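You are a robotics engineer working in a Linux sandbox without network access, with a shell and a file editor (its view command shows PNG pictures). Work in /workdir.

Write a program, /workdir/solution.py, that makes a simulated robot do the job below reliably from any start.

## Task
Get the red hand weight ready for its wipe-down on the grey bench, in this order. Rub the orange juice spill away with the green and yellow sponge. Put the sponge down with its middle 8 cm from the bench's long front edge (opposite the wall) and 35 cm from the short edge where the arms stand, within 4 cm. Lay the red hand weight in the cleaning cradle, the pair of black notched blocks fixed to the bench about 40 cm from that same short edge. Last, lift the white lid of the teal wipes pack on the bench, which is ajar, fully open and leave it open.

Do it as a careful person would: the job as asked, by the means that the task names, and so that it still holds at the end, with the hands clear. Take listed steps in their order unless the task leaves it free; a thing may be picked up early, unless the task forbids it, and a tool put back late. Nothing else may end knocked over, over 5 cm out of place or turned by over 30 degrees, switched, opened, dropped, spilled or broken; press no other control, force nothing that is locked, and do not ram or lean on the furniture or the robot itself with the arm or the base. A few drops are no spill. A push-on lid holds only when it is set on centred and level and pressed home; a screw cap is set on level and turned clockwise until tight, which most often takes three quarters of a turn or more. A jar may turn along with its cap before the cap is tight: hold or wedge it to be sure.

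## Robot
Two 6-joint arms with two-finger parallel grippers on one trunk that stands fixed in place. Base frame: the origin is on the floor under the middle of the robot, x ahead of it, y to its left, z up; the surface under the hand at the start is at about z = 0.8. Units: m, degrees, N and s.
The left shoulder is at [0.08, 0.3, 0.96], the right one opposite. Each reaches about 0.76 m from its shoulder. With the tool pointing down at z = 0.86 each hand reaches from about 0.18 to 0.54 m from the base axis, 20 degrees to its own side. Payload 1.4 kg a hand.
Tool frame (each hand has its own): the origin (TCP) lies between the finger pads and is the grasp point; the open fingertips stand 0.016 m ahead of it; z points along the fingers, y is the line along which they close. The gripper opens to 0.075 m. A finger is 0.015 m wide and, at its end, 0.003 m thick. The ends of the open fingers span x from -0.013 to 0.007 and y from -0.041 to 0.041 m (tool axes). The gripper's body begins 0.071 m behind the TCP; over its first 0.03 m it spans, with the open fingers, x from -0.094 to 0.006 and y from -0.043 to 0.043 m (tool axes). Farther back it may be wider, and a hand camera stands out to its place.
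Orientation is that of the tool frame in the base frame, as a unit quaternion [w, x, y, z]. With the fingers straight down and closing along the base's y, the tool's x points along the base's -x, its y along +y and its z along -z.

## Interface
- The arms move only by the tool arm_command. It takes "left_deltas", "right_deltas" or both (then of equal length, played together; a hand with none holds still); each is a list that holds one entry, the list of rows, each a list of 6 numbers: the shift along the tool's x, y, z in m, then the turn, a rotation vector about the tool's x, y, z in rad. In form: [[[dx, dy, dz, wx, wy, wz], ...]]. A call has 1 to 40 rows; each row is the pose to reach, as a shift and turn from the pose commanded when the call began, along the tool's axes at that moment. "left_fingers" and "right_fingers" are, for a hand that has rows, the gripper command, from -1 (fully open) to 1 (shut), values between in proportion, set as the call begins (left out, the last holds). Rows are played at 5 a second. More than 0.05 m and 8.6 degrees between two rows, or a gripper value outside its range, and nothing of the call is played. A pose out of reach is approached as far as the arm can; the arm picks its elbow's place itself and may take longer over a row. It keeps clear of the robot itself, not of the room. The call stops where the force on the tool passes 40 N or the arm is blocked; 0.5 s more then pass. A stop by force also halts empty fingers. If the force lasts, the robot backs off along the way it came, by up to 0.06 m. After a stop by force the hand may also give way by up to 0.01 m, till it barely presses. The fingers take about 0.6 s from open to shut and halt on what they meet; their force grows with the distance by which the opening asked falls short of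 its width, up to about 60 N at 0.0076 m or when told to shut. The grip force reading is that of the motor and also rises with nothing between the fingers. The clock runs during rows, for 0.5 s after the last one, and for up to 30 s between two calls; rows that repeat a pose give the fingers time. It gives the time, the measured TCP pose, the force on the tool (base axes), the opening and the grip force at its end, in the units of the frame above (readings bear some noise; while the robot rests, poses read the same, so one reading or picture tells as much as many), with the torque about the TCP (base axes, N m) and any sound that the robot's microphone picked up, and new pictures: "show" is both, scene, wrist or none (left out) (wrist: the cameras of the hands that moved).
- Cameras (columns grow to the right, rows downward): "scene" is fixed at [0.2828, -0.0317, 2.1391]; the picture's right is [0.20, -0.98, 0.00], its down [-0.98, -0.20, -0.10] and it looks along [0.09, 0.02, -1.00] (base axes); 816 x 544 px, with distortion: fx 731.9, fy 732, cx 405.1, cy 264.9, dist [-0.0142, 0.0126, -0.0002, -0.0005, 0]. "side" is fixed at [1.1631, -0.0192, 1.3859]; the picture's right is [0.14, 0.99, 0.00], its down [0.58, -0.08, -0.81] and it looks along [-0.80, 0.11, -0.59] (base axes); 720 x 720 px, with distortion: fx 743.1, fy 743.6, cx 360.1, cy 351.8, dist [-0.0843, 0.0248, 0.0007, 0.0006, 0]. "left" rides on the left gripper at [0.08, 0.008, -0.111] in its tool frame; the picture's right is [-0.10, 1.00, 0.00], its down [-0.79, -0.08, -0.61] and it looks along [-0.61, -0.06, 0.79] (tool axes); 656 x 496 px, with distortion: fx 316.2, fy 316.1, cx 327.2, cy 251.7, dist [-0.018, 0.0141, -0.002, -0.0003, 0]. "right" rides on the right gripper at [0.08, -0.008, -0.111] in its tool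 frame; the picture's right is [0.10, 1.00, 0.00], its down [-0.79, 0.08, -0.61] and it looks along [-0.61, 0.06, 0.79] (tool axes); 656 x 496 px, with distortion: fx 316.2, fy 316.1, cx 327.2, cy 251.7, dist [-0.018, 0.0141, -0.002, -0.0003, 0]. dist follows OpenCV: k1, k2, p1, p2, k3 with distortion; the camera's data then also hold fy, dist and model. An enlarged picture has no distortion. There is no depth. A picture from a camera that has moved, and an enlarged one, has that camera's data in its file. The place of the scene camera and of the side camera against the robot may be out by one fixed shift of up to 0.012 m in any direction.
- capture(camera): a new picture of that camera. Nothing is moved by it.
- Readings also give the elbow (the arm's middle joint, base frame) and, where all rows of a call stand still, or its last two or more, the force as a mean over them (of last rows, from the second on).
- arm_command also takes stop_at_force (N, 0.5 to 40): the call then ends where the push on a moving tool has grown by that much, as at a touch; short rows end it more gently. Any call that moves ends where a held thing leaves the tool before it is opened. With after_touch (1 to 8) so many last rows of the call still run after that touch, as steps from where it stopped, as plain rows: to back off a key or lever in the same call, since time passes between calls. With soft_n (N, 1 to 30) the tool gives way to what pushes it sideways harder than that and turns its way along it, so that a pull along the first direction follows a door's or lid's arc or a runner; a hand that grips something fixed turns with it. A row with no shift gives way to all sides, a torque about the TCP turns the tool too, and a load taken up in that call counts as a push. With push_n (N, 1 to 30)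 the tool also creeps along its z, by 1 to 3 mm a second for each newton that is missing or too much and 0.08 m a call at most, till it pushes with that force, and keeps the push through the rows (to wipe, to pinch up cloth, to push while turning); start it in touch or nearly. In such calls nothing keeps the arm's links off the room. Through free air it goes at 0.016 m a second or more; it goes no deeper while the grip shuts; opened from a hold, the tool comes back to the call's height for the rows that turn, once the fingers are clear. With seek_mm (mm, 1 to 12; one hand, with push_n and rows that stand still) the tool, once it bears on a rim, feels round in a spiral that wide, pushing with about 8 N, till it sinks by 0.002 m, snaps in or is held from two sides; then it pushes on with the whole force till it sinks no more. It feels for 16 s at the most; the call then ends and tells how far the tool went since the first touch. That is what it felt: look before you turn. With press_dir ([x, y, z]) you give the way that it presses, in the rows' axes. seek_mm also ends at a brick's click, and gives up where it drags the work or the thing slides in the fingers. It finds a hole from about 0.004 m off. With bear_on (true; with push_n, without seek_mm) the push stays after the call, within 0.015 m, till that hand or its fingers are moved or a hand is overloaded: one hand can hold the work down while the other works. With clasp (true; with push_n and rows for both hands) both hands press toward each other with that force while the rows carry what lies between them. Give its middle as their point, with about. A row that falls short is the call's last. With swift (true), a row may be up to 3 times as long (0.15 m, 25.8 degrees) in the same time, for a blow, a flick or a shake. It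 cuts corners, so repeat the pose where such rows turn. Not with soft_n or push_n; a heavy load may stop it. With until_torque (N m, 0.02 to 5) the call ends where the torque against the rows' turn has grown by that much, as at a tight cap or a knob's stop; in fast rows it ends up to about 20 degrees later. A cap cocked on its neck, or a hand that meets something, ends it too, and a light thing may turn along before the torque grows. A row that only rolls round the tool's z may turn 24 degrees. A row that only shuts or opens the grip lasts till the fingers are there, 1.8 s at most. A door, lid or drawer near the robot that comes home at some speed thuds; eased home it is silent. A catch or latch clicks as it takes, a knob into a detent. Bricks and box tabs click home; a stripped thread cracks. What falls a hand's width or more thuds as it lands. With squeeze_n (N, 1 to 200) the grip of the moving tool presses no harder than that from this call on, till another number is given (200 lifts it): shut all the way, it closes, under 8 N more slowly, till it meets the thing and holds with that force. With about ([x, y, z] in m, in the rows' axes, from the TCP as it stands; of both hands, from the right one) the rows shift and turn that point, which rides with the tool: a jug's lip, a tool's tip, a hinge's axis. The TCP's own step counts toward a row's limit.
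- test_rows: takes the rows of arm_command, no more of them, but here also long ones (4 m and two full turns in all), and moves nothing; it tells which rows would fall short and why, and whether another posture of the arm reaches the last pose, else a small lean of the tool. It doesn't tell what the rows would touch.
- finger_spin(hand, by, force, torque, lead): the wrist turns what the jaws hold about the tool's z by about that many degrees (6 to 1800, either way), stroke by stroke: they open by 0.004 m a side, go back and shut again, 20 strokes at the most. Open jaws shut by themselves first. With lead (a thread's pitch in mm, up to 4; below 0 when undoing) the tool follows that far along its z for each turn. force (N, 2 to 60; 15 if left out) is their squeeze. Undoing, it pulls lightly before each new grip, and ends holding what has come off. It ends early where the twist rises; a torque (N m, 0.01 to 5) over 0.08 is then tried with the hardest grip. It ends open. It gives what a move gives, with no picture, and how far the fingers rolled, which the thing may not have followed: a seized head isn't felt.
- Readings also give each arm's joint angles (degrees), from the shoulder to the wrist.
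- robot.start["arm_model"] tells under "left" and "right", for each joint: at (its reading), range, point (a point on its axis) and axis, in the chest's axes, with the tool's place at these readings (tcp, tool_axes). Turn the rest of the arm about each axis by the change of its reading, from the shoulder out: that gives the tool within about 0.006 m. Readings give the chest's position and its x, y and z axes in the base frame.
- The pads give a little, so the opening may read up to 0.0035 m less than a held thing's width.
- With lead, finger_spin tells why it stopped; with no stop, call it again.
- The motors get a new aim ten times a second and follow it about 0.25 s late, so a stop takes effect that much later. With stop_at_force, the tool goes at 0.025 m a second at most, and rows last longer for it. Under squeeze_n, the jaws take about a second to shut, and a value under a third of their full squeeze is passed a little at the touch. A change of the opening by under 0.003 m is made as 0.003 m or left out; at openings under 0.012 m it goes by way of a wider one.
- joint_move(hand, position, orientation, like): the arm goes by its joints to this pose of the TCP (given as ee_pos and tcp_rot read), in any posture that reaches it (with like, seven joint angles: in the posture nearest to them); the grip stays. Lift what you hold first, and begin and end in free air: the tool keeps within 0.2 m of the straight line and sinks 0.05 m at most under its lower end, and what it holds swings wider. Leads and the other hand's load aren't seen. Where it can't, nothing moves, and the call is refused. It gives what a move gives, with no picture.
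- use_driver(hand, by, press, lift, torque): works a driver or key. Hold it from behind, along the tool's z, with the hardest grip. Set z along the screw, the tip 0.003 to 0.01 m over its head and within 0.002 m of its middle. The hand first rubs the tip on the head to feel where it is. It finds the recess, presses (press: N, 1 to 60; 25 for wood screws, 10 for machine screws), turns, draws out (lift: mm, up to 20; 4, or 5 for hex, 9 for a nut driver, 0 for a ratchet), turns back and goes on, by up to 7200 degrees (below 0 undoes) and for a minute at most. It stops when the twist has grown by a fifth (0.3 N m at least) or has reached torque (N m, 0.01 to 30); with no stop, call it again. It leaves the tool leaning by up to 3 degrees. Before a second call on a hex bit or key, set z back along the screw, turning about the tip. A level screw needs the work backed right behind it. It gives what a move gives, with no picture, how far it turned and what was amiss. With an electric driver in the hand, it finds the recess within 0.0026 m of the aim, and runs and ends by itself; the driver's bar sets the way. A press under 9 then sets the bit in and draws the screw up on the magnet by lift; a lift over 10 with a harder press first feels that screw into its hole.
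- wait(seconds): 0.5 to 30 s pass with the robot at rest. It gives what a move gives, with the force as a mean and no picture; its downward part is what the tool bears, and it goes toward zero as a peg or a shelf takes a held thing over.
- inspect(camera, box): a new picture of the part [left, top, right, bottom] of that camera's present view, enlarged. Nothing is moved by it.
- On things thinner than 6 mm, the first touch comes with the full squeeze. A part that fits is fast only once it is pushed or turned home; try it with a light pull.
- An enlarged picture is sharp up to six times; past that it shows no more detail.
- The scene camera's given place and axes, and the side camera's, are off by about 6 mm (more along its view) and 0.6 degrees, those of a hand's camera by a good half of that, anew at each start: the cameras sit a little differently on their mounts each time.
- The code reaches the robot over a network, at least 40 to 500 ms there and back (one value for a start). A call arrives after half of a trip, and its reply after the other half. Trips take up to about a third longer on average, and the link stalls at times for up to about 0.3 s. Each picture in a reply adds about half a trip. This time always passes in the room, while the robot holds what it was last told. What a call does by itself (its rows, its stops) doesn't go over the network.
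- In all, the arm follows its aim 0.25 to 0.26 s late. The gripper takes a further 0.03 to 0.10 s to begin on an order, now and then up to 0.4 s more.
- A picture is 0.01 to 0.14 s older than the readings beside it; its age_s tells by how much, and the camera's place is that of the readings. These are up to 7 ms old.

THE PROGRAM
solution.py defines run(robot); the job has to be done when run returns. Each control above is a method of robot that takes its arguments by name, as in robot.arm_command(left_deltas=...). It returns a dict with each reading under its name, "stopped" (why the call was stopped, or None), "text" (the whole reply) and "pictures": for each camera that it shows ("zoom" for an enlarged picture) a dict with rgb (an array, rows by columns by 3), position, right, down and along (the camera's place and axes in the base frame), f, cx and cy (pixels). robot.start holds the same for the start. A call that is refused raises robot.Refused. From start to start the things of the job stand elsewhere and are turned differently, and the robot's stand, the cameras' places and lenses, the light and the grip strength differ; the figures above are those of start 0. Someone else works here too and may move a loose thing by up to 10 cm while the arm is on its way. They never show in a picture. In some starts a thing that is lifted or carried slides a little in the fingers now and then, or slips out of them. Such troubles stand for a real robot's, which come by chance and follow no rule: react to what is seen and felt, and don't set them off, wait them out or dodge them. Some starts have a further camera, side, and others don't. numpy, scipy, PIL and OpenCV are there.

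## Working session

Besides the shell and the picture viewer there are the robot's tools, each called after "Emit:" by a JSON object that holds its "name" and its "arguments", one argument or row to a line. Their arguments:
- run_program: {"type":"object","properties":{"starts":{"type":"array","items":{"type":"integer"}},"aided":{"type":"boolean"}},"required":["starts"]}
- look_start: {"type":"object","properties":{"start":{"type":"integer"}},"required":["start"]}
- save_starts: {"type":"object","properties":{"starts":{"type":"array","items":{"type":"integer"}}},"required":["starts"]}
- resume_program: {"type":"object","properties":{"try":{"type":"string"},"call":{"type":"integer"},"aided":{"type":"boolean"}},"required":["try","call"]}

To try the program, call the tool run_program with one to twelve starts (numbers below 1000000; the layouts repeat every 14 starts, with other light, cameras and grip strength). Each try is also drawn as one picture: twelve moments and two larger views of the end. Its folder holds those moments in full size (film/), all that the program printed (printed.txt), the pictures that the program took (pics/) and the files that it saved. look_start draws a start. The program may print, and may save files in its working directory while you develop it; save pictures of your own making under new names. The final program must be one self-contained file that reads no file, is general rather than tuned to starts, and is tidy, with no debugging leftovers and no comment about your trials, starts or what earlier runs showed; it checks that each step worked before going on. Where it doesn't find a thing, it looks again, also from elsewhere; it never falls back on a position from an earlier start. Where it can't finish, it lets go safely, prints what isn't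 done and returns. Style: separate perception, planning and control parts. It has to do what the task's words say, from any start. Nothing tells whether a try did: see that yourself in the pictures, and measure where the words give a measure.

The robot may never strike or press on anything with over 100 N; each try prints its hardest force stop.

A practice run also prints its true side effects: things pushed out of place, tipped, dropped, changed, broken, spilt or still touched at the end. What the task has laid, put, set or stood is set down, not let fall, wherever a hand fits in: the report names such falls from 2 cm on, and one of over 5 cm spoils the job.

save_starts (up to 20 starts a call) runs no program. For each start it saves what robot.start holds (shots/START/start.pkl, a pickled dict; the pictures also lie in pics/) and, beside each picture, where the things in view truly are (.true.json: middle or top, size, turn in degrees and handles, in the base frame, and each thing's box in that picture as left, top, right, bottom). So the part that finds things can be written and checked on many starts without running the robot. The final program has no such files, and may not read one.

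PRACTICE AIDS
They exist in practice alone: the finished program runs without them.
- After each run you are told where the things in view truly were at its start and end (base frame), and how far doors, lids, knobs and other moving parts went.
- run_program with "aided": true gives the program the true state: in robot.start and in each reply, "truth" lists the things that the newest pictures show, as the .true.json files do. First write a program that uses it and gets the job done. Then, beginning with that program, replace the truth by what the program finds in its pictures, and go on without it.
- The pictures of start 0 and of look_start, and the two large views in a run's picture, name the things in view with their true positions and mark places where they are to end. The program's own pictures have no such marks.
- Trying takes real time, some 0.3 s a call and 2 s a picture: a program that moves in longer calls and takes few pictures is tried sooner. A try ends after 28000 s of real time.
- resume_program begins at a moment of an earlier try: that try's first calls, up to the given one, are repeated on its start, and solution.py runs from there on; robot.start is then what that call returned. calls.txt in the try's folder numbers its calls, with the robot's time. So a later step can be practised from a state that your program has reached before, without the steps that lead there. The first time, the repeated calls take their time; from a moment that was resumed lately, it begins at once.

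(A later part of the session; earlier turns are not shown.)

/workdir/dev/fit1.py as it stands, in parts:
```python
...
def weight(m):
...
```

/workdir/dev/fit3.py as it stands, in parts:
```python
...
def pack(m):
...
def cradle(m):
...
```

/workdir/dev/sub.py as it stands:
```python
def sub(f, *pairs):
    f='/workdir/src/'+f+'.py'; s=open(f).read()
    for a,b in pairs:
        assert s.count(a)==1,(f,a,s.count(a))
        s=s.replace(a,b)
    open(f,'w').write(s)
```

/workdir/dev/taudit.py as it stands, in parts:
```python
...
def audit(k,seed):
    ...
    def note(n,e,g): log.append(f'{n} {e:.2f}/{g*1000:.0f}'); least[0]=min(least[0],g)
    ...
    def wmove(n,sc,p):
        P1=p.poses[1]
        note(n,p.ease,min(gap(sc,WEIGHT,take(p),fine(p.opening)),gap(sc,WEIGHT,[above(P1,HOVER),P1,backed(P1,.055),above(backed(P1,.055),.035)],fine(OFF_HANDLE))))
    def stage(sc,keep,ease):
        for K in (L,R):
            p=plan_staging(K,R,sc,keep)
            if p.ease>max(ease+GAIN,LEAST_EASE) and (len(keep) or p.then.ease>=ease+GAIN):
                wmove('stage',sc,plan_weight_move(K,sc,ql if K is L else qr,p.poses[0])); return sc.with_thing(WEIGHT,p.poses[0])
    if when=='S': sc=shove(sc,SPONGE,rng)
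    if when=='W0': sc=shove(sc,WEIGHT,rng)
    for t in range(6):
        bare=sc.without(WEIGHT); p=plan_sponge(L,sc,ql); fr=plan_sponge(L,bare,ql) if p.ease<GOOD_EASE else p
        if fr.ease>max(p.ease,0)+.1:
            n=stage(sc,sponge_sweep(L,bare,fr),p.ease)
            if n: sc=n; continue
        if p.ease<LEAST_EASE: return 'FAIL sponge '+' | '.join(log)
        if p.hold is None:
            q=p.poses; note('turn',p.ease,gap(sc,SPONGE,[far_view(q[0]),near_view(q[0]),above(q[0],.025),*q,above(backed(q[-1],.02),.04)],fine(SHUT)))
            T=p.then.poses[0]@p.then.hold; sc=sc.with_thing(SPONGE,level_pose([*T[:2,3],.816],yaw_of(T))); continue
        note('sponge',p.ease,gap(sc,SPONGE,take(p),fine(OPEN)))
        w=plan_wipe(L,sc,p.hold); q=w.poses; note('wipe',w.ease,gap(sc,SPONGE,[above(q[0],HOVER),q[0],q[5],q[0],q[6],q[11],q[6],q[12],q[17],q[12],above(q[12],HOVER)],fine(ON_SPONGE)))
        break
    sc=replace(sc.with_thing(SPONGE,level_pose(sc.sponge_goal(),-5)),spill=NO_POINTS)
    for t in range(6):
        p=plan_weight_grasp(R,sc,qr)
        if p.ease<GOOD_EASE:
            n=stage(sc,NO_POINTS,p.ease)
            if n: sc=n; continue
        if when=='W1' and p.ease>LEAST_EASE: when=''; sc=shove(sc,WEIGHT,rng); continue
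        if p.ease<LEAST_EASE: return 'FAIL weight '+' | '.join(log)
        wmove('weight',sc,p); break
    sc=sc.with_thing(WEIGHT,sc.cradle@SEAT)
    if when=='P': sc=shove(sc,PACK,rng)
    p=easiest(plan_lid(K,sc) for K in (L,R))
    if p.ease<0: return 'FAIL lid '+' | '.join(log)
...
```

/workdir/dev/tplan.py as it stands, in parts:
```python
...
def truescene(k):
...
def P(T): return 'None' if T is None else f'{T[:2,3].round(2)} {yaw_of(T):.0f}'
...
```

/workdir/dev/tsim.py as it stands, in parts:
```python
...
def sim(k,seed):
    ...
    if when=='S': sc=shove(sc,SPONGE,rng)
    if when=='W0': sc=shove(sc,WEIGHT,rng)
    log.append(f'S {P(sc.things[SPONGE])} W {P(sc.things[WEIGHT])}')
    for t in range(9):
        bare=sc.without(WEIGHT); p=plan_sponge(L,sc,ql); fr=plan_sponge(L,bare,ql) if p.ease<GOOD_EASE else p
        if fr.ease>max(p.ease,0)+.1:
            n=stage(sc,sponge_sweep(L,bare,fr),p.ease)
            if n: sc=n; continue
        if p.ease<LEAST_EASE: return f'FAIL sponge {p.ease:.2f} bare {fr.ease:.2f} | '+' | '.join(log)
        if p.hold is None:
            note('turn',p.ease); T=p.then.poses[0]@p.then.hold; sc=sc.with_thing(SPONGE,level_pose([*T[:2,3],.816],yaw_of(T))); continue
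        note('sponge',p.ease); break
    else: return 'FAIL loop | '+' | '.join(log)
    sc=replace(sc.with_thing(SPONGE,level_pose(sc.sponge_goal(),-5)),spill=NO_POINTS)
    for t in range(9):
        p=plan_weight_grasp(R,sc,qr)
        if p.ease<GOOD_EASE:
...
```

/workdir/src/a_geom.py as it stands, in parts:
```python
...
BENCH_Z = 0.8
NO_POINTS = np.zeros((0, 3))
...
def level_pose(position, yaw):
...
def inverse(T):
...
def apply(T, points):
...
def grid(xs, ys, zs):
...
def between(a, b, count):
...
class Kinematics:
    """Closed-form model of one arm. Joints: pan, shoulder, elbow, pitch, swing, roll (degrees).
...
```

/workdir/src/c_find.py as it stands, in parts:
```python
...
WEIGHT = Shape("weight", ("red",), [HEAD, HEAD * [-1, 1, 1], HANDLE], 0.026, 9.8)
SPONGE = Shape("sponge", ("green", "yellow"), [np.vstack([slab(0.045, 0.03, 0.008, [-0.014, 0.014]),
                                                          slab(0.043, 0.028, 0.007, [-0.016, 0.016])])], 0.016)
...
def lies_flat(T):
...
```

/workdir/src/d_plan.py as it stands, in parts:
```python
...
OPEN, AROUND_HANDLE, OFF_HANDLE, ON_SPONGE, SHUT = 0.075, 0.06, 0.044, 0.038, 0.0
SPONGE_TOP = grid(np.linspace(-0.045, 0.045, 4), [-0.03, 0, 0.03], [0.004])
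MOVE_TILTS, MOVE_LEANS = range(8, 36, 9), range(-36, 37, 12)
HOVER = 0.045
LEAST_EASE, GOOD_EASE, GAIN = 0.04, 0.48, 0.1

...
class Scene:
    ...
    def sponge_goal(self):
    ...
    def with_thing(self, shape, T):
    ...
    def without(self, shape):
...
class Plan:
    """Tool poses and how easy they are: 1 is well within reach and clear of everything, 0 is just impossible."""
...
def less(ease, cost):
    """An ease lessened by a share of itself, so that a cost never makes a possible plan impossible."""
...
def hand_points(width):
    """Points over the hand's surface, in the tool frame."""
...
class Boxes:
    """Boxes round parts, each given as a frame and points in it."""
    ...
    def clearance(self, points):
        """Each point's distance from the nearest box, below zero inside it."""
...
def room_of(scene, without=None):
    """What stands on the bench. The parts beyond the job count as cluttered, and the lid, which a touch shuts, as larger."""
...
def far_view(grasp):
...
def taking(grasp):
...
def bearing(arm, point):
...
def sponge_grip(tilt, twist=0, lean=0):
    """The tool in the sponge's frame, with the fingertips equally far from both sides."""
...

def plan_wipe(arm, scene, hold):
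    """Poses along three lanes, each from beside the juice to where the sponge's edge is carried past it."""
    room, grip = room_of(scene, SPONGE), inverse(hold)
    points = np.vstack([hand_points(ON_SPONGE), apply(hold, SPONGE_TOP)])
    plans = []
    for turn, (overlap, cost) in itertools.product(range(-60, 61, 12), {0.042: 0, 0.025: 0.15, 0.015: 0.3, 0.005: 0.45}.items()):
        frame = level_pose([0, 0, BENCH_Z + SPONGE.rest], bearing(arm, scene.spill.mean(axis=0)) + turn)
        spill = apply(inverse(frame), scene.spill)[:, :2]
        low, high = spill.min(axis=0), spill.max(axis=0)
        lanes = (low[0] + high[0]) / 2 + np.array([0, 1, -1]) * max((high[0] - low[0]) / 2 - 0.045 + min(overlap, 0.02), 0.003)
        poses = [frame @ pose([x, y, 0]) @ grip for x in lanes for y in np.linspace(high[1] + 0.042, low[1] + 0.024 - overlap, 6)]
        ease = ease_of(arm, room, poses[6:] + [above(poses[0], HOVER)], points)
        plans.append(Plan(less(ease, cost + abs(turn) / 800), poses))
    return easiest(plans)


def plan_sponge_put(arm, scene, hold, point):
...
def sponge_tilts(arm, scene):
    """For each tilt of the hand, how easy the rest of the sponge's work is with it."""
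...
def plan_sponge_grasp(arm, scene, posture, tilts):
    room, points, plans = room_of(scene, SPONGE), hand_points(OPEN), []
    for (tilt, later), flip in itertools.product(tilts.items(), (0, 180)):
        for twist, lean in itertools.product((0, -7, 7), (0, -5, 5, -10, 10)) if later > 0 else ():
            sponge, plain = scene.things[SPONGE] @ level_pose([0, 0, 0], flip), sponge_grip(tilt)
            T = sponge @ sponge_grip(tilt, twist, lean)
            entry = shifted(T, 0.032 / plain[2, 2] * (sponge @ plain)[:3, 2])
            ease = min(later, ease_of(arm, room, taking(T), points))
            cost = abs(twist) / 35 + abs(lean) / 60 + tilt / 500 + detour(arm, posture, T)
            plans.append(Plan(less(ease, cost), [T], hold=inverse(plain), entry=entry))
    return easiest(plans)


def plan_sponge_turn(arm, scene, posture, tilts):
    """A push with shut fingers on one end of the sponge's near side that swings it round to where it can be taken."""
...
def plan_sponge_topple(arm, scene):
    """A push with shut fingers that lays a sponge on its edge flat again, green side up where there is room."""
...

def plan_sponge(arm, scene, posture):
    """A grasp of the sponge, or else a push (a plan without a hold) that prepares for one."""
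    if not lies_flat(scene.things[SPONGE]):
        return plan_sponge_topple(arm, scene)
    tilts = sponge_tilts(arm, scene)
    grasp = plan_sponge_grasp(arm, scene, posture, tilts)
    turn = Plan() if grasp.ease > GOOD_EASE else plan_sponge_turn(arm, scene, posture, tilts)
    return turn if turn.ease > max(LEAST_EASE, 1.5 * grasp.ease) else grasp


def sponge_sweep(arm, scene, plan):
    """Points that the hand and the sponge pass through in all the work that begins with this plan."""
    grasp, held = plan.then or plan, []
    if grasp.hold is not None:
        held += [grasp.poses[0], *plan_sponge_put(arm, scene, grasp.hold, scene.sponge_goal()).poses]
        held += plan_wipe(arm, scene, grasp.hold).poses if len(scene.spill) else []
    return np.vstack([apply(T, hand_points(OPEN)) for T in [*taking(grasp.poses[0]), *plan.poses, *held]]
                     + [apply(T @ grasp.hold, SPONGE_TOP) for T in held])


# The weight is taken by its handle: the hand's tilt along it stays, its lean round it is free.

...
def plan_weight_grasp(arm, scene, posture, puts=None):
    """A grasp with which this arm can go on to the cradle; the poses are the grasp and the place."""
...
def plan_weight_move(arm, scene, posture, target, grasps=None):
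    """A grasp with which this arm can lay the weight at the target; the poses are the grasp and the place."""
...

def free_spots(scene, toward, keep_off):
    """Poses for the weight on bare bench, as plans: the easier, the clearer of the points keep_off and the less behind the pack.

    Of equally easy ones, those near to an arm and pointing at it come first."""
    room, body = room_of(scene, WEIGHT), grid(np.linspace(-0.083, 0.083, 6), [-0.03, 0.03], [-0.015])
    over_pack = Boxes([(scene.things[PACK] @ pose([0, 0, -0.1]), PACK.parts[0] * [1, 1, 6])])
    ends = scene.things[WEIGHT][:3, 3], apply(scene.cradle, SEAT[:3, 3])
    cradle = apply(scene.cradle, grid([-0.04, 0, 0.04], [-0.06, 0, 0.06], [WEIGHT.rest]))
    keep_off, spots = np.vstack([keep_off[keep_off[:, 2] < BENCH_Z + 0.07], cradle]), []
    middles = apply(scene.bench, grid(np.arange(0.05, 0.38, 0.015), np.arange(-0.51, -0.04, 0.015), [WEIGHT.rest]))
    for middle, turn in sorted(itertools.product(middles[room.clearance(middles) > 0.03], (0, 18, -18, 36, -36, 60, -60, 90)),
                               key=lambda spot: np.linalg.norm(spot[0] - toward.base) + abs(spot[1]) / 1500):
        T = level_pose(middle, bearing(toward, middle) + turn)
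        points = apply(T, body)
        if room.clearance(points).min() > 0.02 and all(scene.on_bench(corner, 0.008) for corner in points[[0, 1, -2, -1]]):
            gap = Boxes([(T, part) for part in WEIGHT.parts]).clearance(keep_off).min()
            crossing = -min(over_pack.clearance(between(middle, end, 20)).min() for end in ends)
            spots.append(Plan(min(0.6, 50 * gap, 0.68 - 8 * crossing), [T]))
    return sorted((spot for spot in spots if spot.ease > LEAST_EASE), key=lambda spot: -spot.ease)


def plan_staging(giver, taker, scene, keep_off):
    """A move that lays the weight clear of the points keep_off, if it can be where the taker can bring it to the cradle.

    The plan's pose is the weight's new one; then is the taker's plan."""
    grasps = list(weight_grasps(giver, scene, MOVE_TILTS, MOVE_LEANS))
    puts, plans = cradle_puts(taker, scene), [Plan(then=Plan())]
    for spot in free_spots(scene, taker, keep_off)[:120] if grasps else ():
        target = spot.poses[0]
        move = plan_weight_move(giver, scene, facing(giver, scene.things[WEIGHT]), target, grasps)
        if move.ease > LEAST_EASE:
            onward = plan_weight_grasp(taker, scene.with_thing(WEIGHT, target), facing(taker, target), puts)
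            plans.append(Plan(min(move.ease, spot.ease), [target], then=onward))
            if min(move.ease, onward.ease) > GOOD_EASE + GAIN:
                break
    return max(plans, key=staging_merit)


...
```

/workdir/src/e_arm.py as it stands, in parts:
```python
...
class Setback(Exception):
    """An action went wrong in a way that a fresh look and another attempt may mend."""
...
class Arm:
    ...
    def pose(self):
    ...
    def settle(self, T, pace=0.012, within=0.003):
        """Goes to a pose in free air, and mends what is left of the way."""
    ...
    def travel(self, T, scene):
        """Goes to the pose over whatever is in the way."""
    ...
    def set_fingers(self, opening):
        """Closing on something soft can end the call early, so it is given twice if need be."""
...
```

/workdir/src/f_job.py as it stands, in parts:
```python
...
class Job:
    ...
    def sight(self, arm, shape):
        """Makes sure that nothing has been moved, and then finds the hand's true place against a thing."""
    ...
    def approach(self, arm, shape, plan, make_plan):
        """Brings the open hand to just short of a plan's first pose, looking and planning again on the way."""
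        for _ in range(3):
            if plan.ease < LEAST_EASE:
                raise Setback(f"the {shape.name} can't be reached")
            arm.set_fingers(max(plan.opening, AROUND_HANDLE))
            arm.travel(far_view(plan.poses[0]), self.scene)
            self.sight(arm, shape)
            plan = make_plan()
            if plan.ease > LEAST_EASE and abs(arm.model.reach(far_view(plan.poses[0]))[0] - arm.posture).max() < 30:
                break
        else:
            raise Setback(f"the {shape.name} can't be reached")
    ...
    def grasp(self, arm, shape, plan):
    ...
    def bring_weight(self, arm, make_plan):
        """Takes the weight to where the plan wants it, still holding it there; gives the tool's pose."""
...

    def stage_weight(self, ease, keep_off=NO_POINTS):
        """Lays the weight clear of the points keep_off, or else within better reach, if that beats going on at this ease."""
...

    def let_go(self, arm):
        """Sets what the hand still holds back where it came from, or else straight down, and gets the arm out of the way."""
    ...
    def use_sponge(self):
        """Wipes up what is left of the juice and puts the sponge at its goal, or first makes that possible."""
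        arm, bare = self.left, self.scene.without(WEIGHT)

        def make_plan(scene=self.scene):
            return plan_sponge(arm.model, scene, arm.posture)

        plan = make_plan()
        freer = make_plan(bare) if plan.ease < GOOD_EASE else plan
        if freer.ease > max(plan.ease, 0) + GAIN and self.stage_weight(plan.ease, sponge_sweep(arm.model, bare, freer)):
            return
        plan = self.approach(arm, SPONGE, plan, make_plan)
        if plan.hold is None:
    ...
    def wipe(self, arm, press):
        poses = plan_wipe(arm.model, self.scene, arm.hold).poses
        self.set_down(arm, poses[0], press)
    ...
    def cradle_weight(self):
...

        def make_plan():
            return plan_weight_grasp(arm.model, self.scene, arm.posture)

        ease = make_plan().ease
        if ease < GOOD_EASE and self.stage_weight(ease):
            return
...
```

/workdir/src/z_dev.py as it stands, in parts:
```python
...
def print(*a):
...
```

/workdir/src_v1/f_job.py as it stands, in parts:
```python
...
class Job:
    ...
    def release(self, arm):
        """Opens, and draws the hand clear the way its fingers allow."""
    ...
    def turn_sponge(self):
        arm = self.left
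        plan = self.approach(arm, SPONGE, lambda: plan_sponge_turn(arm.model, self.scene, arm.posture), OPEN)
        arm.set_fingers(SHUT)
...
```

```bash
cd /workdir/dev; cat > /tmp/t8.py <<'E'
import sys; sys.path.insert(0,'/workdir/dev')
from tsim import *
s,scene=truescene(12); arm=Kinematics(s,'left'); arm.error=np.r_[-.002,-.0017,-.0034,np.radians([-4.5,-.3,2])]
scene=scene.with_thing(WEIGHT,level_pose([.402,.089,.826],13)).without(SPONGE)
for sp in (scene.spill,np.array([.635,.056,.8])+grid([-.008,.008],[-.006,.006],[0])):
    hold=inverse(sponge_grip(45)); room, grip = room_of(scene, SPONGE), inverse(hold)
    points = np.vstack([hand_points(ON_SPONGE), apply(hold, SPONGE_TOP)])
    for overlap in (.042,.025,.015,.005):
      o=[]
      for turn in range(-48, 49, 12):
        frame = level_pose([0, 0, BENCH_Z + SPONGE.rest], bearing(arm, sp.mean(axis=0)) + turn)
        spill = apply(inverse(frame), sp)[:, :2]
        low, high = spill.min(axis=0), spill.max(axis=0)
        lanes = (low[0] + high[0]) / 2 + np.array([0, 1, -1]) * max((high[0] - low[0]) / 2 - 0.045 + min(overlap, 0.02), 0.003)
        poses = [frame @ pose([x, y, 0]) @ grip for x in lanes for y in np.linspace(high[1] + 0.042, low[1] + 0.024 - overlap, 6)]
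        reach=min(arm.reach(T)[1] for T in poses)
        c=np.array([room.clearance(apply(T,points)) for T in poses]); i,j=np.unravel_index(c.argmin(),c.shape)
        if reach>-.01: o.append(f'{turn}: r{reach*1000:.0f} g{c.min()*1000:.0f} {apply(poses[i],points[j]).round(2)}')
      print(overlap,*o,sep=' | ')
E
python3 /tmp/t8.py; cd /workdir; python3 -c "
from PIL import Image
ims=[Image.open(p).convert('RGB').resize((480,340)) for p in ['runs/035_start96/pics/%s_zoom.png'%n for n in ('035','044','053')]+['runs/035_start95/pics/%s_left.png'%n for n in ('042','045','049')]]
o=Image.new('RGB',(1440,680))
for i,m in enumerate(ims): o.paste(m,((i%3)*480,(i//3)*340))
o.save('/tmp/a.png')"
```

```text
0.042 | -12: r10 g-18 [0.46 0.11 0.83] | 0: r36 g-15 [0.47 0.11 0.84] | 12: r21 g-17 [0.47 0.09 0.84] | 24: r-2 g-17 [0.47 0.09 0.84]
0.025 | -12: r10 g-6 [0.47 0.12 0.83] | 0: r36 g-17 [0.46 0.11 0.84] | 12: r27 g-17 [0.47 0.1  0.84] | 24: r8 g-16 [0.47 0.1  0.84]
0.015 | -12: r15 g-1 [0.48 0.13 0.84] | 0: r41 g-16 [0.47 0.1  0.84] | 12: r35 g-16 [0.46 0.11 0.84] | 24: r18 g-17 [0.47 0.09 0.84] | 36: r-5 g-17 [0.47 0.1  0.84]
0.005 | -24: r-9 g29 [0.65 0.02 0.82] | -12: r21 g9 [0.47 0.15 0.84] | 0: r47 g-17 [0.46 0.11 0.84] | 12: r43 g-17 [0.47 0.09 0.84] | 24: r27 g-17 [0.47 0.1  0.84] | 36: r6 g-14 [0.46 0.1  0.84]
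0.042 | -24: r9 g16 [0.49 0.14 0.83] | -12: r34 g-14 [0.46 0.12 0.84] | 0: r52 g-17 [0.46 0.11 0.84] | 12: r43 g-17 [0.46 0.12 0.84] | 24: r28 g-10 [0.46 0.11 0.84] | 36: r6 g-16 [0.47 0.09 0.83]
0.025 | -24: r9 g18 [0.66 0.01 0.82] | -12: r34 g-3 [0.47 0.13 0.84] | 0: r52 g-17 [0.46 0.11 0.84] | 12: r49 g-17 [0.46 0.11 0.84] | 24: r38 g-11 [0.46 0.11 0.84] | 36: r18 g-16 [0.47 0.09 0.83] | 48: r-8 g-12 [ 0.49 -0.    0.83]
0.015 | -24: r9 g17 [0.65 0.01 0.82] | -12: r34 g4 [0.48 0.14 0.84] | 0: r52 g-17 [0.46 0.11 0.84] | 12: r51 g-17 [0.46 0.11 0.84] | 24: r43 g-12 [0.46 0.11 0.84] | 36: r25 g-16 [0.47 0.09 0.83] | 48: r1 g-12 [ 0.49 -0.    0.83]
0.005 | -24: r9 g17 [0.65 0.01 0.82] | -12: r34 g14 [0.48 0.15 0.84] | 0: r52 g-16 [0.46 0.12 0.84] | 12: r54 g-17 [0.46 0.11 0.84] | 24: r48 g-12 [0.46 0.11 0.84] | 36: r32 g-16 [0.47 0.09 0.83] | 48: r10 g-12 [0.49 0.   0.83]
```

View /tmp/a.png

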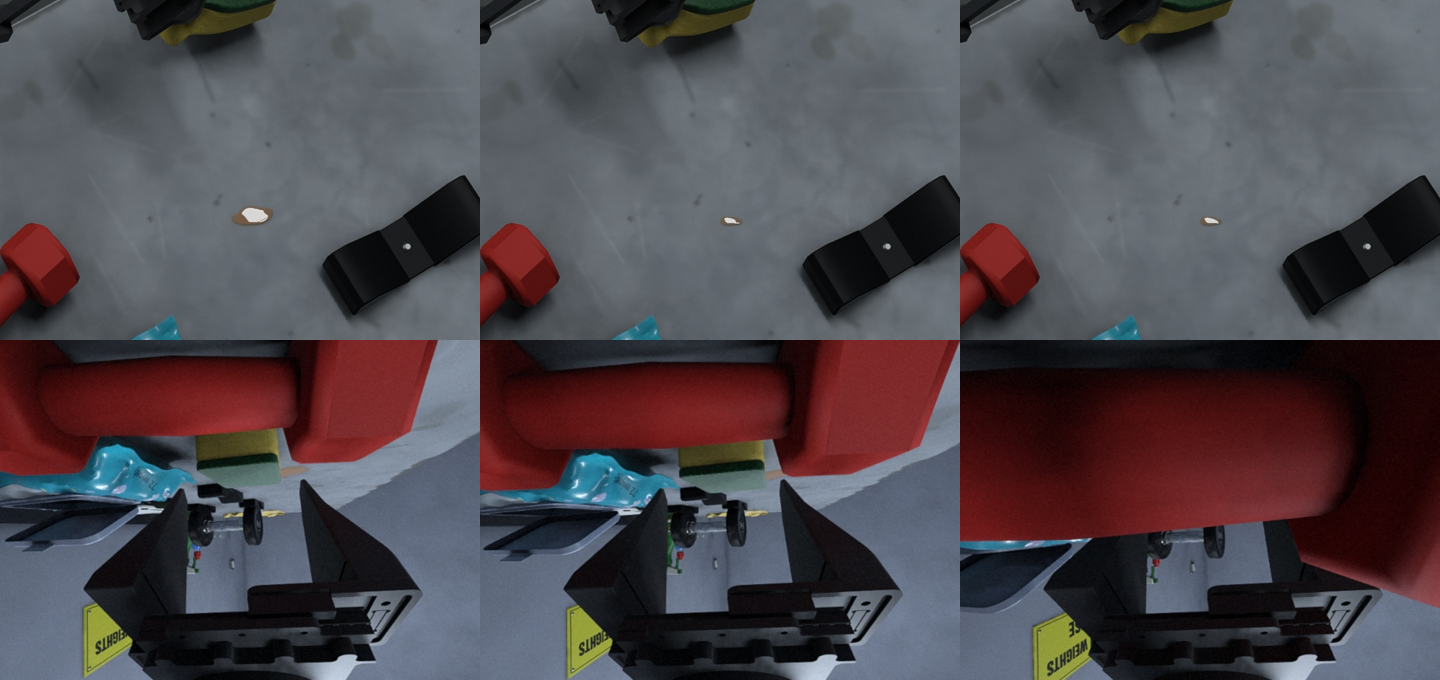

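```bash
cd /workdir/dev; python3 - <<'E'
from sub import sub
sub('d_plan',
('''MOVE_TILTS, MOVE_LEANS''','''SIGHT_LINE = between((0.065, 0, -0.09), (0.03, 0, -0.042), 4)
MOVE_TILTS, MOVE_LEANS''') if False else ('''HOVER = 0.045
''','''SIGHT_LINE = between((0.065, 0, -0.09), (0.03, 0, -0.042), 4)
HOVER = 0.045
'''),
('''def plan_wipe(arm, scene, hold):
    """Poses along three lanes, each from beside the juice to where the sponge's edge is carried past it."""''',
'''def plan_wipe(arm, scene, hold, earlier=0):
    """Poses along three lanes, each from beside the juice to where the sponge's edge overlaps its far rim.

    The more earlier wipes have left something, the more a short overlap costs."""'''),
('''itertools.product(range(-60, 61, 12), {0.042''','''itertools.product(range(-56, 57, 8), {0.042'''),
('''plans.append(Plan(less(ease, cost + abs(turn) / 800), poses))''','''plans.append(Plan(less(less(ease, cost ** (1 / (1 + earlier))), abs(turn) / 800), poses))'''),
('''    room, points, plans = room_of(scene, SPONGE), hand_points(OPEN), []
    for (tilt, later)''','''    room, points, plans = room_of(scene, SPONGE), np.vstack([hand_points(OPEN), SIGHT_LINE]), []
    for (tilt, later)'''),
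('''    return np.vstack([apply(T, hand_points(OPEN)) for T in [*taking(grasp.poses[0]), *plan.poses, *held]]
''','''    return np.vstack([apply(T, np.vstack([hand_points(OPEN), SIGHT_LINE])) for T in taking(grasp.poses[0])]
                     + [apply(T, hand_points(OPEN)) for T in [*plan.poses, *held]]
'''),
('''def plan_staging(giver, taker, scene, keep_off):
    """A move that lays the weight clear of the points keep_off, if it can be where the taker can bring it to the cradle.

    The plan's pose is the weight's new one; then is the taker's plan."""''',
'''def plan_staging(giver, taker, scene, keep_off, next_plan):
    """A new pose for the weight, clear of the points keep_off and, if it can be, where the taker can bring it to the cradle.

    It counts as no easier than the next plan is with the weight there."""'''),
('''    return max(plans, key=staging_merit)
''','''    best = max(plans, key=staging_merit)
    return replace(best, ease=min(best.ease, next_plan(scene.with_thing(WEIGHT, best.poses[0])).ease)) if best.poses else best
'''))
s=open('../src/f_job.py').read()
a=s.index('    def stage_weight'); b=s.index('    def let_go')
s=s[:a]+'''    def stage_weight(self, ease, next_plan, keep_off=NO_POINTS):
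        """Lays the weight elsewhere, clear of the points keep_off, if that makes the next plan easier than it is now."""
        giver, best = None, Plan(max(ease + GAIN, LEAST_EASE))
        for arm in (self.left, self.right) if self.stagings < self.MOST_STAGINGS else ():
            plan = Plan() if giver and best.ease > GOOD_EASE else plan_staging(arm.model, self.right.model, self.scene, keep_off, next_plan)
            if plan.ease > best.ease:
                giver, best = arm, plan
        if giver:
            self.stagings += 1
            self.bring_weight(giver, lambda: plan_weight_move(giver.model, self.scene, giver.posture, best.poses[0]))
            giver.release()
        return giver is not None

'''+s[b:]
a=s.index('        for _ in range(3):\n            if plan.ease < LEAST_EASE'); b=s.index('        for _ in range(3):\n            arm.settle(near_view')
s=s[:a]+'''        least = LEAST_EASE if arm.model.error.any() else max(LEAST_EASE, min(plan.ease, GOOD_EASE) - GAIN)
        for changes_left in (2, 1, 0):
            if plan.ease < least:
                raise Setback(f"the {shape.name} is hard to reach")
            arm.set_fingers(max(plan.opening, AROUND_HANDLE))
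            arm.travel(far_view(plan.poses[0]), self.scene)
            self.sight(arm, shape)
            newer = make_plan()
            if newer.ease > least and abs(arm.model.reach(far_view(newer.poses[0]))[0] - arm.posture).max() < 30:
                plan = newer
                break
            if changes_left:
                plan = newer
'''+s[b:]
open('../src/f_job.py','w').write(s)
sub('f_job',
('''        """Brings the open hand to just short of a plan's first pose, looking and planning again on the way."""''',
'''        """Brings the open hand to just short of a plan's first pose, looking and planning again on the way.

        An arm's first look can change much; if the plan turns out far harder than it seemed, the step is begun anew."""'''),
('''self.stage_weight(plan.ease, sponge_sweep(arm.model, bare, freer))''','''self.stage_weight(plan.ease, make_plan, sponge_sweep(arm.model, bare, freer))'''),
('''        def make_plan():
            return plan_weight_grasp(arm.model, self.scene, arm.posture)
''','''        def make_plan(scene=self.scene):
            return plan_weight_grasp(arm.model, scene, arm.posture)
'''),
('''self.stage_weight(ease):''','''self.stage_weight(ease, make_plan):'''),
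('''plan_wipe(arm.model, self.scene, arm.hold).poses''','''plan_wipe(arm.model, self.scene, arm.hold, self.wipes).poses'''))
for f in ('tsim.py','taudit.py'):
    s=open(f).read()
    a=s.index('    def stage(sc'); b=s.index("    if when=='S'")
    body='''    def stage(sc,keep,ease):
        nxt=(lambda x:plan_sponge(L,x,ql)) if len(keep) else (lambda x:plan_weight_grasp(R,x,qr))
        K,best=None,Plan(max(ease+GAIN,LEAST_EASE))
        for A in (L,R):
            p=Plan() if K and best.ease>GOOD_EASE else plan_staging(A,R,sc,keep,nxt)
            if p.ease>best.ease: K,best=A,p
        if not K: log.append('nostage'); return None
'''
    if f=='tsim.py': body+='''        note('stage'+'LR'[K is R]+f'({ease:.2f}) {P(best.poses[0])}',best.ease); return sc.with_thing(WEIGHT,best.poses[0])
'''
    else: body+='''        wmove('stage'+'LR'[K is R]+P(best.poses[0]),sc,plan_weight_move(K,sc,ql if K is L else qr,best.poses[0])); return sc.with_thing(WEIGHT,best.poses[0])
'''
    open(f,'w').write(s[:a]+body+s[b:])
E
sed -n '/def approach/,/def straddle/p' ../src/f_job.py
cat > /tmp/t9.py <<'E'
import sys; sys.path.insert(0,'/workdir/dev')
from taudit import *
from multiprocessing import Pool
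if __name__=='__main__':
    seeds=[k+14*i for k in (7,9,11,12) for i in range(9)]+[4,18,6,20,34,10,24,5,19,8]
    with Pool(2) as pool:
        for r in pool.starmap(audit,[(i%14,i) for i in seeds],1): print(r)
E
time WHEN="" OMP_NUM_THREADS=1 timeout 570 python3 /tmp/t9.py
```

```text
    def approach(self, arm, shape, plan, make_plan):
        """Brings the open hand to just short of a plan's first pose, looking and planning again on the way.

        An arm's first look can change much; if the plan turns out far harder than it seemed, the step is begun anew."""
        least = LEAST_EASE if arm.model.error.any() else max(LEAST_EASE, min(plan.ease, GOOD_EASE) - GAIN)
        for changes_left in (2, 1, 0):
            if plan.ease < least:
                raise Setback(f"the {shape.name} is hard to reach")
            arm.set_fingers(max(plan.opening, AROUND_HANDLE))
            arm.travel(far_view(plan.poses[0]), self.scene)
            self.sight(arm, shape)
            newer = make_plan()
            if newer.ease > least and abs(arm.model.reach(far_view(newer.poses[0]))[0] - arm.posture).max() < 30:
                plan = newer
                break
            if changes_left:
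                plan = newer
        for _ in range(3):
            arm.settle(near_view(plan.poses[0]))
            if self.sight(arm, shape) < 0.006:
                break
        if abs(arm.width - plan.opening) > 0.005:
            arm.set_fingers(plan.opening)
        return plan

    def straddle_sponge(self, arm, plan):
ok | 7 #7  | stageL[0.34 0.13] 74 0.94/29 | turn 0.72/21 | sponge 0.79/19 | wipe 0.91/20 | weight 0.84/29 | lid 1.00/124
ok | 7 #21  | stageL[0.34 0.13] 74 0.94/29 | turn 0.78/21 | sponge 0.85/19 | wipe 0.98/20 | weight 0.78/20 | lid 1.00/124
ok | 7 #35  | stageL[0.34 0.13] 74 0.94/29 | turn 0.65/21 | sponge 0.74/13 | wipe 0.90/16 | weight 0.78/20 | lid 1.00/124
ok | 7 #49  | stageL[0.34 0.13] 74 0.94/29 | turn 0.78/21 | sponge 0.85/19 | wipe 0.98/20 | weight 0.78/20 | lid 1.00/124
ok | 7 #63  | stageL[0.34 0.13] 74 0.94/29 | turn 0.78/21 | sponge 0.85/19 | wipe 0.98/20 | weight 0.78/20 | lid 1.00/124
ok | 7 #77  | sponge 0.54/12 | wipe 0.69/34 | weight 0.61/12 | lid 1.00/124
ok | 7 #91  | sponge 0.50/15 | wipe 0.83/24 | weight 0.70/18 | lid 1.00/124
ok | 7 #105  | stageL[0.34 0.13] 74 0.94/29 | turn 0.77/21 | sponge 0.85/19 | wipe 0.98/20 | weight 0.78/20 | lid 1.00/124
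ok | 7 #119  | stageL[0.36 0.17] 57 0.85/29 | turn 0.79/12 | sponge 0.86/18 | wipe 0.98/24 | weight 0.78/20 | lid 1.00/124
ok | 9 #9  | stageR[ 0.55 -0.21] 70 0.85/18 | sponge 0.56/61 | wipe 0.79/27 | weight 0.61/10 | lid 1.00/124
ok | 9 #23  | stageR[ 0.55 -0.21] 70 0.68/18 | sponge 0.59/84 | wipe 0.97/22 | weight 0.61/10 | lid 1.00/124
ok | 9 #37  | stageR[ 0.55 -0.26] 95 0.87/13 | turn 0.78/120 | sponge 0.86/195 | wipe 0.99/20 | weight 0.54/9 | lid 1.00/124
ok | 9 #51  | stageR[ 0.55 -0.21] 70 0.73/18 | sponge 0.62/81 | wipe 0.99/20 | weight 0.61/10 | lid 1.00/124
ok | 9 #65  | stageR[ 0.55 -0.26] 95 0.87/13 | turn 0.77/166 | sponge 0.85/92 | wipe 0.99/19 | weight 0.54/9 | lid 1.00/124
ok | 9 #79  | stageR[ 0.55 -0.21] 70 0.70/18 | turn 0.78/166 | sponge 0.86/97 | wipe 0.99/20 | weight 0.61/10 | lid 1.00/124
ok | 9 #93  | stageR[ 0.55 -0.21] 70 0.69/18 | sponge 0.64/84 | wipe 0.95/22 | weight 0.59/10 | lid 1.00/124
ok | 9 #107  | stageR[ 0.55 -0.21] 70 0.86/18 | turn 0.77/166 | sponge 0.85/92 | wipe 0.99/19 | weight 0.53/10 | lid 1.00/124
ok | 9 #121  | stageR[ 0.55 -0.26] 95 0.87/13 | turn 0.78/166 | sponge 0.86/97 | wipe 0.99/20 | weight 0.54/9 | lid 1.00/124
ok | 11 #11  | stageL[0.41 0.24] 93 0.94/66 | nostage | sponge 0.46/7 | wipe 0.58/17 | weight 0.57/20 | lid 1.00/124
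NEAR | 11 #25  | nostage | sponge 0.27/4 | wipe 0.33/8 | stageL[0.39 0.15] 71 0.93/45 | weight 0.65/17 | lid 1.00/124
NEAR | 11 #39  | nostage | sponge 0.27/4 | wipe 0.30/9 | stageL[0.39 0.15] 71 0.93/45 | weight 0.63/15 | lid 0.92/124
ok | 11 #53  | nostage | sponge 0.28/4 | wipe 0.40/7 | stageL[0.39 0.15] 71 0.93/45 | weight 0.65/17 | lid 1.00/124
ok | 11 #67  | nostage | sponge 0.39/4 | wipe 0.53/22 | stageL[0.39 0.15] 71 0.93/45 | weight 0.55/15 | lid 0.84/125
NEAR | 11 #81  | nostage | sponge 0.27/4 | wipe 0.30/9 | stageL[0.39 0.15] 71 0.93/45 | weight 0.63/15 | lid 0.84/125
ok | 11 #95  | nostage | sponge 0.28/4 | wipe 0.47/7 | stageL[0.39 0.15] 71 0.93/45 | weight 0.63/15 | lid 1.00/124
ok | 11 #109  | stageL[0.41 0.24] 93 0.89/71 | nostage | sponge 0.46/7 | wipe 0.58/17 | stageL[0.39 0.15] 71 0.88/50 | weight 0.63/15 | lid 0.88/124
ok | 11 #123  | nostage | sponge 0.28/4 | wipe 0.47/7 | stageL[0.39 0.15] 71 0.93/45 | weight 0.63/15 | lid 0.93/124
ok | 12 #12  | nostage | sponge 0.46/133 | wipe 0.54/20 | weight 0.66/17 | lid 1.00/124
ok | 12 #26  | sponge 0.61/133 | wipe 0.72/23 | weight 0.66/17 | lid 1.00/124
ok | 12 #40  | nostage | sponge 0.46/133 | wipe 0.54/20 | weight 0.73/17 | lid 1.00/124
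ok | 12 #54  | sponge 0.53/133 | wipe 0.63/23 | weight 0.66/17 | lid 1.00/124
ok | 12 #68  | nostage | sponge 0.45/133 | wipe 0.54/20 | weight 0.69/17 | lid 1.00/124
ok | 12 #82  | sponge 0.58/133 | wipe 0.68/23 | weight 0.66/17 | lid 1.00/124
ok | 12 #96  | nostage | sponge 0.46/133 | wipe 0.54/20 | weight 0.66/17 | lid 1.00/124
ok | 12 #110  | nostage | sponge 0.46/133 | wipe 0.54/20 | weight 0.70/17 | lid 1.00/124
ok | 12 #124  | nostage | sponge 0.45/133 | wipe 0.54/20 | weight 0.70/18 | lid 1.00/124
ok | 4 #4  | sponge 0.58/16 | wipe 0.65/14 | weight 0.78/20 | lid 1.00/124
ok | 4 #18  | stageL[0.34 0.13] 74 0.86/75 | sponge 0.87/58 | wipe 0.98/20 | weight 0.73/20 | lid 1.00/124
ok | 6 #6  | turn 0.59/43 | sponge 0.71/20 | wipe 0.82/23 | stageL[0.42 0.1 ] 47 0.88/33 | weight 0.63/15 | lid 1.00/124
ok | 6 #20  | turn 0.53/43 | sponge 0.63/20 | wipe 0.74/19 | weight 0.54/13 | lid 1.00/124
ok | 6 #34  | turn 0.46/20 | sponge 0.51/176 | wipe 0.74/19 | weight 0.63/12 | lid 1.00/124
ok | 10 #10  | stageL[0.39 0.18] 73 0.93/74 | turn 0.31/19 | sponge 0.67/128 | wipe 0.96/15 | weight 0.63/17 | lid 0.84/125
ok | 10 #24  | stageL[0.39 0.18] 73 0.82/56 | turn 0.57/19 | sponge 0.66/128 | wipe 0.96/15 | weight 0.64/17 | lid 1.00/124
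ok | 5 #5  | stageL[0.39 0.18] 73 0.90/74 | sponge 0.82/102 | wipe 0.96/15 | weight 0.69/20 | lid 1.00/124
ok | 5 #19  | stageL[0.38 0.18] 92 0.92/86 | nostage | sponge 0.43/115 | wipe 0.84/19 | weight 0.61/15 | lid 1.00/124
ok | 8 #8  | stageL[0.38 0.05] 83 0.93/52 | sponge 0.84/29 | wipe 0.99/15 | weight 0.70/20 | lid 1.00/124
real	4m7.941s
user	7m59.557s
sys	0m0.305s
```

```bash
cd /workdir/dev; python3 - <<'E'
from sub import sub
s=open('../src/d_plan.py').read()
a=s.index('def plan_sponge(arm'); b=s.index('# The weight is taken by its handle')
s=s[:a]+'''def plan_sponge(arm, scene, posture, tilts=None):
    """A grasp of the sponge, or else a push (a plan without a hold) that prepares for one."""
    if not lies_flat(scene.things[SPONGE]):
        return plan_sponge_topple(arm, scene)
    tilts = tilts or sponge_tilts(arm, scene)
    grasp = plan_sponge_grasp(arm, scene, posture, tilts)
    turn = Plan() if grasp.ease > GOOD_EASE else plan_sponge_turn(arm, scene, posture, tilts)
    return turn if turn.ease > max(LEAST_EASE, 1.5 * grasp.ease) else grasp


def sponge_sweep(arm, scene, plan):
    """Points that the hand, its view and the sponge pass through in all the work that begins with this plan."""
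    grasp, held = plan.then or plan, []
    if grasp.hold is not None:
        held += [grasp.poses[0], *plan_sponge_put(arm, scene, grasp.hold, scene.sponge_goal()).poses]
        held += plan_wipe(arm, scene, grasp.hold).poses if len(scene.spill) else []
    points = np.vstack([apply(T, np.vstack([hand_points(OPEN), SIGHT_LINE])) for T in taking(grasp.poses[0])]
                       + [apply(T, hand_points(OPEN)) for T in [*plan.poses, *held]]
                       + [apply(T @ grasp.hold, SPONGE_TOP) for T in held])
    return points[points[:, 2] < BENCH_Z + 0.07]


def sponge_sweeps(arm, scene, posture, least):
    """The ease and the sweep of each way to do the sponge's work that would be easier than least without the weight."""
    bare = scene.without(WEIGHT)
    plans = [plan_sponge(arm, bare, posture, {tilt: later}) for tilt, later in sponge_tilts(arm, bare).items() if later > least]
    return [(plan.ease, sponge_sweep(arm, bare, plan)) for plan in plans if plan.ease > least]


'''+s[b:]
open('../src/d_plan.py','w').write(s)
sub('d_plan',
('''def free_spots(scene, toward, keep_off):
    """Poses for the weight on bare bench, as plans: the easier, the clearer of the points keep_off and the less behind the pack.
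''','''def free_spots(scene, toward, sweeps):
    """Poses for the weight on bare bench, as plans: the easier, the clearer of one of the sweeps and the less behind the pack.
'''),
('''    keep_off, spots = np.vstack([keep_off[keep_off[:, 2] < BENCH_Z + 0.07], cradle]), []
''','''    sweeps, spots = [(ease, np.vstack([swept, cradle])) for ease, swept in sweeps], []
'''),
('''            gap = Boxes([(T, part) for part in WEIGHT.parts]).clearance(keep_off).min()
''','''            weight = Boxes([(T, part) for part in WEIGHT.parts])
            freedom = max(min(ease, 50 * weight.clearance(swept).min()) for ease, swept in sweeps)
'''),
('min(0.6, 50 * gap, 0.68','min(0.6, freedom, 0.68'),
('''def plan_staging(giver, taker, scene, keep_off, next_plan):
    """A new pose for the weight, clear of the points keep_off and,''','''def plan_staging(giver, taker, scene, sweeps, next_plan):
    """A new pose for the weight, clear of one of the sweeps and,'''),
('free_spots(scene, taker, keep_off)','free_spots(scene, taker, sweeps)'))
sub('f_job',
('''    def stage_weight(self, ease, next_plan, keep_off=NO_POINTS):
        """Lays the weight elsewhere, clear of the points keep_off, if that makes the next plan easier than it is now."""
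''','''    def stage_weight(self, ease, next_plan, sweeps):
        """Lays the weight elsewhere, clear of one of the sweeps, if that makes the next plan easier than it is now."""
'''),
('''        for arm in (self.left, self.right) if self.stagings < self.MOST_STAGINGS else ():
            plan = Plan() if giver and best.ease > GOOD_EASE else plan_staging(arm.model, self.right.model, self.scene, keep_off, next_plan)
            if plan.ease > best.ease:
                giver, best = arm, plan
''','''        for arm in (self.left, self.right) if sweeps and self.stagings < self.MOST_STAGINGS else ():
            plan = plan_staging(arm.model, self.right.model, self.scene, sweeps, next_plan)
            if plan.ease > best.ease:
                giver, best = arm, plan
                if best.ease > GOOD_EASE:
                    break
'''),
('''        arm, bare = self.left, self.scene.without(WEIGHT)
''','''        arm = self.left
'''),
('''        freer = make_plan(bare) if plan.ease < GOOD_EASE else plan
        if freer.ease > max(plan.ease, 0) + GAIN and self.stage_weight(plan.ease, make_plan, sponge_sweep(arm.model, bare, freer)):
            return
''','''        if plan.ease < GOOD_EASE:
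            sweeps = sponge_sweeps(arm.model, self.scene, arm.posture, max(plan.ease, 0) + GAIN)
            if self.stage_weight(plan.ease, make_plan, sweeps):
                return
'''),
('self.stage_weight(ease, make_plan):','self.stage_weight(ease, make_plan, [(1, NO_POINTS)]):'),
('''        for changes_left in (2, 1, 0):
            if plan.ease < least:
                raise Setback(f"the {shape.name} is hard to reach")
            arm.set_fingers(max(plan.opening, AROUND_HANDLE))
            arm.travel(far_view(plan.poses[0]), self.scene)
            self.sight(arm, shape)
            newer = make_plan()
            if newer.ease > least and abs(arm.model.reach(far_view(newer.poses[0]))[0] - arm.posture).max() < 30:
                plan = newer
                break
            if changes_left:
                plan = newer
''','''        is_near = False
        for changes_left in (2, 1, 0):
            if plan.ease < least or is_near:
                break
            arm.set_fingers(max(plan.opening, AROUND_HANDLE))
            arm.travel(far_view(plan.poses[0]), self.scene)
            self.sight(arm, shape)
            newer = make_plan()
            is_near = newer.ease > least and abs(arm.model.reach(far_view(newer.poses[0]))[0] - arm.posture).max() < 30
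            if changes_left or is_near or newer.ease < least:
                plan = newer
        if plan.ease < least:
            raise Setback(f"the {shape.name} is hard to reach")
'''))
for f in ('tsim.py','taudit.py'):
    s=open(f).read()
    s=s.replace("if len(keep) else","if keep[0][0]!=1 else")
    s=s.replace("bare=sc.without(WEIGHT); p=plan_sponge(L,sc,ql); fr=plan_sponge(L,bare,ql) if p.ease<GOOD_EASE else p","p=plan_sponge(L,sc,ql); sw=sponge_sweeps(L,sc,ql,max(p.ease,0)+GAIN) if p.ease<GOOD_EASE else []")
    s=s.replace("if fr.ease>max(p.ease,0)+.1:","if sw:").replace("sponge_sweep(L,bare,fr)","sw").replace("stage(sc,NO_POINTS","stage(sc,[(1,NO_POINTS)]").replace("bare {fr.ease:.2f}","bare {len(sw)}")
    open(f,'w').write(s)
E
time WHEN="" OMP_NUM_THREADS=1 timeout 570 python3 /tmp/t9.py
```

```text
ok | 7 #7  | stageL[0.34 0.13] 74 0.94/29 | turn 0.72/21 | sponge 0.79/19 | wipe 0.91/20 | weight 0.84/29 | lid 1.00/124
ok | 7 #21  | stageL[0.34 0.13] 74 0.94/29 | turn 0.78/21 | sponge 0.85/19 | wipe 0.98/20 | weight 0.78/20 | lid 1.00/124
ok | 7 #35  | stageL[0.34 0.1 ] 72 0.94/29 | turn 0.54/21 | sponge 0.64/14 | wipe 0.72/29 | weight 0.78/20 | lid 1.00/124
ok | 7 #49  | stageL[0.34 0.13] 74 0.94/29 | turn 0.78/21 | sponge 0.85/19 | wipe 0.98/20 | weight 0.78/20 | lid 1.00/124
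ok | 7 #63  | stageL[0.34 0.13] 74 0.94/29 | turn 0.78/21 | sponge 0.85/19 | wipe 0.98/20 | weight 0.78/20 | lid 1.00/124
ok | 7 #77  | sponge 0.54/12 | wipe 0.69/34 | weight 0.61/12 | lid 1.00/124
ok | 7 #91  | sponge 0.50/15 | wipe 0.83/24 | weight 0.70/18 | lid 1.00/124
ok | 7 #105  | stageL[0.34 0.13] 74 0.94/29 | turn 0.77/21 | sponge 0.85/19 | wipe 0.98/20 | weight 0.78/20 | lid 1.00/124
ok | 7 #119  | stageL[0.34 0.13] 74 0.94/29 | turn 0.79/21 | sponge 0.86/22 | wipe 0.98/24 | weight 0.78/20 | lid 1.00/124
ok | 9 #9  | stageR[ 0.55 -0.21] 70 0.85/18 | sponge 0.56/61 | wipe 0.79/27 | weight 0.61/10 | lid 1.00/124
ok | 9 #23  | stageR[ 0.55 -0.21] 70 0.68/18 | sponge 0.59/84 | wipe 0.97/22 | weight 0.61/10 | lid 1.00/124
ok | 9 #37  | stageR[ 0.55 -0.26] 95 0.87/13 | turn 0.78/120 | sponge 0.86/195 | wipe 0.99/20 | weight 0.54/9 | lid 1.00/124
ok | 9 #51  | stageL[0.44 0.05] -17 0.93/21 | sponge 0.51/13 | wipe 0.59/11 | weight 0.80/17 | lid 1.00/124
ok | 9 #65  | stageR[ 0.55 -0.26] 95 0.87/13 | turn 0.77/166 | sponge 0.85/92 | wipe 0.99/19 | weight 0.54/9 | lid 1.00/124
ok | 9 #79  | stageR[ 0.55 -0.21] 70 0.70/18 | turn 0.78/166 | sponge 0.86/97 | wipe 0.99/20 | weight 0.61/10 | lid 1.00/124
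ok | 9 #93  | stageR[ 0.55 -0.21] 70 0.69/18 | sponge 0.64/84 | wipe 0.95/22 | weight 0.59/10 | lid 1.00/124
ok | 9 #107  | stageR[ 0.55 -0.21] 70 0.86/18 | turn 0.77/166 | sponge 0.85/92 | wipe 0.99/19 | weight 0.53/10 | lid 1.00/124
ok | 9 #121  | stageR[ 0.55 -0.26] 95 0.87/13 | turn 0.78/166 | sponge 0.86/97 | wipe 0.99/20 | weight 0.54/9 | lid 1.00/124
ok | 11 #11  | stageL[0.41 0.24] 93 0.94/66 | nostage | sponge 0.46/7 | wipe 0.58/17 | weight 0.57/20 | lid 1.00/124
ok | 11 #25  | stageL[0.41 0.24] 93 0.94/66 | sponge 0.48/8 | wipe 0.69/20 | stageL[0.39 0.15] 71 0.93/45 | weight 0.65/17 | lid 1.00/124
ok | 11 #39  | stageL[0.39 0.15] 71 0.93/40 | nostage | sponge 0.37/9 | wipe 0.77/17 | weight 0.63/15 | lid 0.92/124
ok | 11 #53  | stageL[0.39 0.15] 71 0.93/40 | nostage | sponge 0.44/9 | wipe 0.54/34 | weight 0.65/17 | lid 1.00/124
ok | 11 #67  | stageL[0.39 0.15] 71 0.93/40 | sponge 0.61/13 | wipe 0.84/24 | weight 0.55/15 | lid 0.84/125
ok | 11 #81  | stageL[0.39 0.15] 71 0.93/40 | nostage | sponge 0.37/9 | wipe 0.77/17 | weight 0.63/15 | lid 0.84/125
ok | 11 #95  | stageL[0.39 0.15] 71 0.93/40 | sponge 0.58/9 | wipe 0.75/24 | weight 0.63/15 | lid 1.00/124
ok | 11 #109  | stageL[0.41 0.24] 93 0.89/71 | nostage | sponge 0.46/7 | wipe 0.58/17 | stageL[0.39 0.15] 71 0.88/50 | weight 0.63/15 | lid 0.88/124
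ok | 11 #123  | stageL[0.39 0.15] 71 0.93/40 | sponge 0.54/9 | wipe 0.67/29 | weight 0.63/15 | lid 0.93/124
ok | 12 #12  | nostage | sponge 0.46/133 | wipe 0.54/20 | weight 0.66/17 | lid 1.00/124
ok | 12 #26  | sponge 0.61/133 | wipe 0.72/23 | weight 0.66/17 | lid 1.00/124
ok | 12 #40  | nostage | sponge 0.46/133 | wipe 0.54/20 | weight 0.73/17 | lid 1.00/124
ok | 12 #54  | sponge 0.53/133 | wipe 0.63/23 | weight 0.66/17 | lid 1.00/124
ok | 12 #68  | nostage | sponge 0.45/133 | wipe 0.54/20 | weight 0.69/17 | lid 1.00/124
ok | 12 #82  | sponge 0.58/133 | wipe 0.68/23 | weight 0.66/17 | lid 1.00/124
ok | 12 #96  | nostage | sponge 0.46/133 | wipe 0.54/20 | weight 0.66/17 | lid 1.00/124
ok | 12 #110  | nostage | sponge 0.46/133 | wipe 0.54/20 | weight 0.70/17 | lid 1.00/124
ok | 12 #124  | nostage | sponge 0.45/133 | wipe 0.54/20 | weight 0.70/18 | lid 1.00/124
ok | 4 #4  | sponge 0.58/16 | wipe 0.65/14 | weight 0.78/20 | lid 1.00/124
ok | 4 #18  | stageL[0.34 0.1 ] 72 0.86/46 | sponge 0.83/23 | wipe 0.96/38 | weight 0.74/20 | lid 1.00/124
ok | 6 #6  | turn 0.59/43 | sponge 0.71/20 | wipe 0.82/23 | stageL[0.42 0.1 ] 47 0.88/33 | weight 0.63/15 | lid 1.00/124
ok | 6 #20  | turn 0.53/43 | sponge 0.63/20 | wipe 0.74/19 | weight 0.54/13 | lid 1.00/124
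ok | 6 #34  | turn 0.46/20 | sponge 0.51/176 | wipe 0.74/19 | weight 0.63/12 | lid 1.00/124
ok | 10 #10  | stageL[0.39 0.16] 72 0.93/60 | turn 0.31/17 | sponge 0.54/142 | wipe 0.70/20 | weight 0.63/17 | lid 0.84/125
ok | 10 #24  | stageL[0.39 0.18] 73 0.82/56 | turn 0.57/19 | sponge 0.66/128 | wipe 0.96/15 | weight 0.64/17 | lid 1.00/124
ok | 5 #5  | stageL[0.39 0.15] 71 0.90/45 | sponge 0.61/119 | wipe 0.70/23 | weight 0.69/19 | lid 1.00/124
ok | 5 #19  | stageL[0.38 0.18] 92 0.92/86 | nostage | sponge 0.43/115 | wipe 0.84/19 | weight 0.61/15 | lid 1.00/124
ok | 8 #8  | stageL[0.38 0.05] 83 0.93/52 | sponge 0.84/29 | wipe 0.99/15 | weight 0.70/20 | lid 1.00/124
real	7m16.622s
user	13m54.338s
sys	0m0.420s
```

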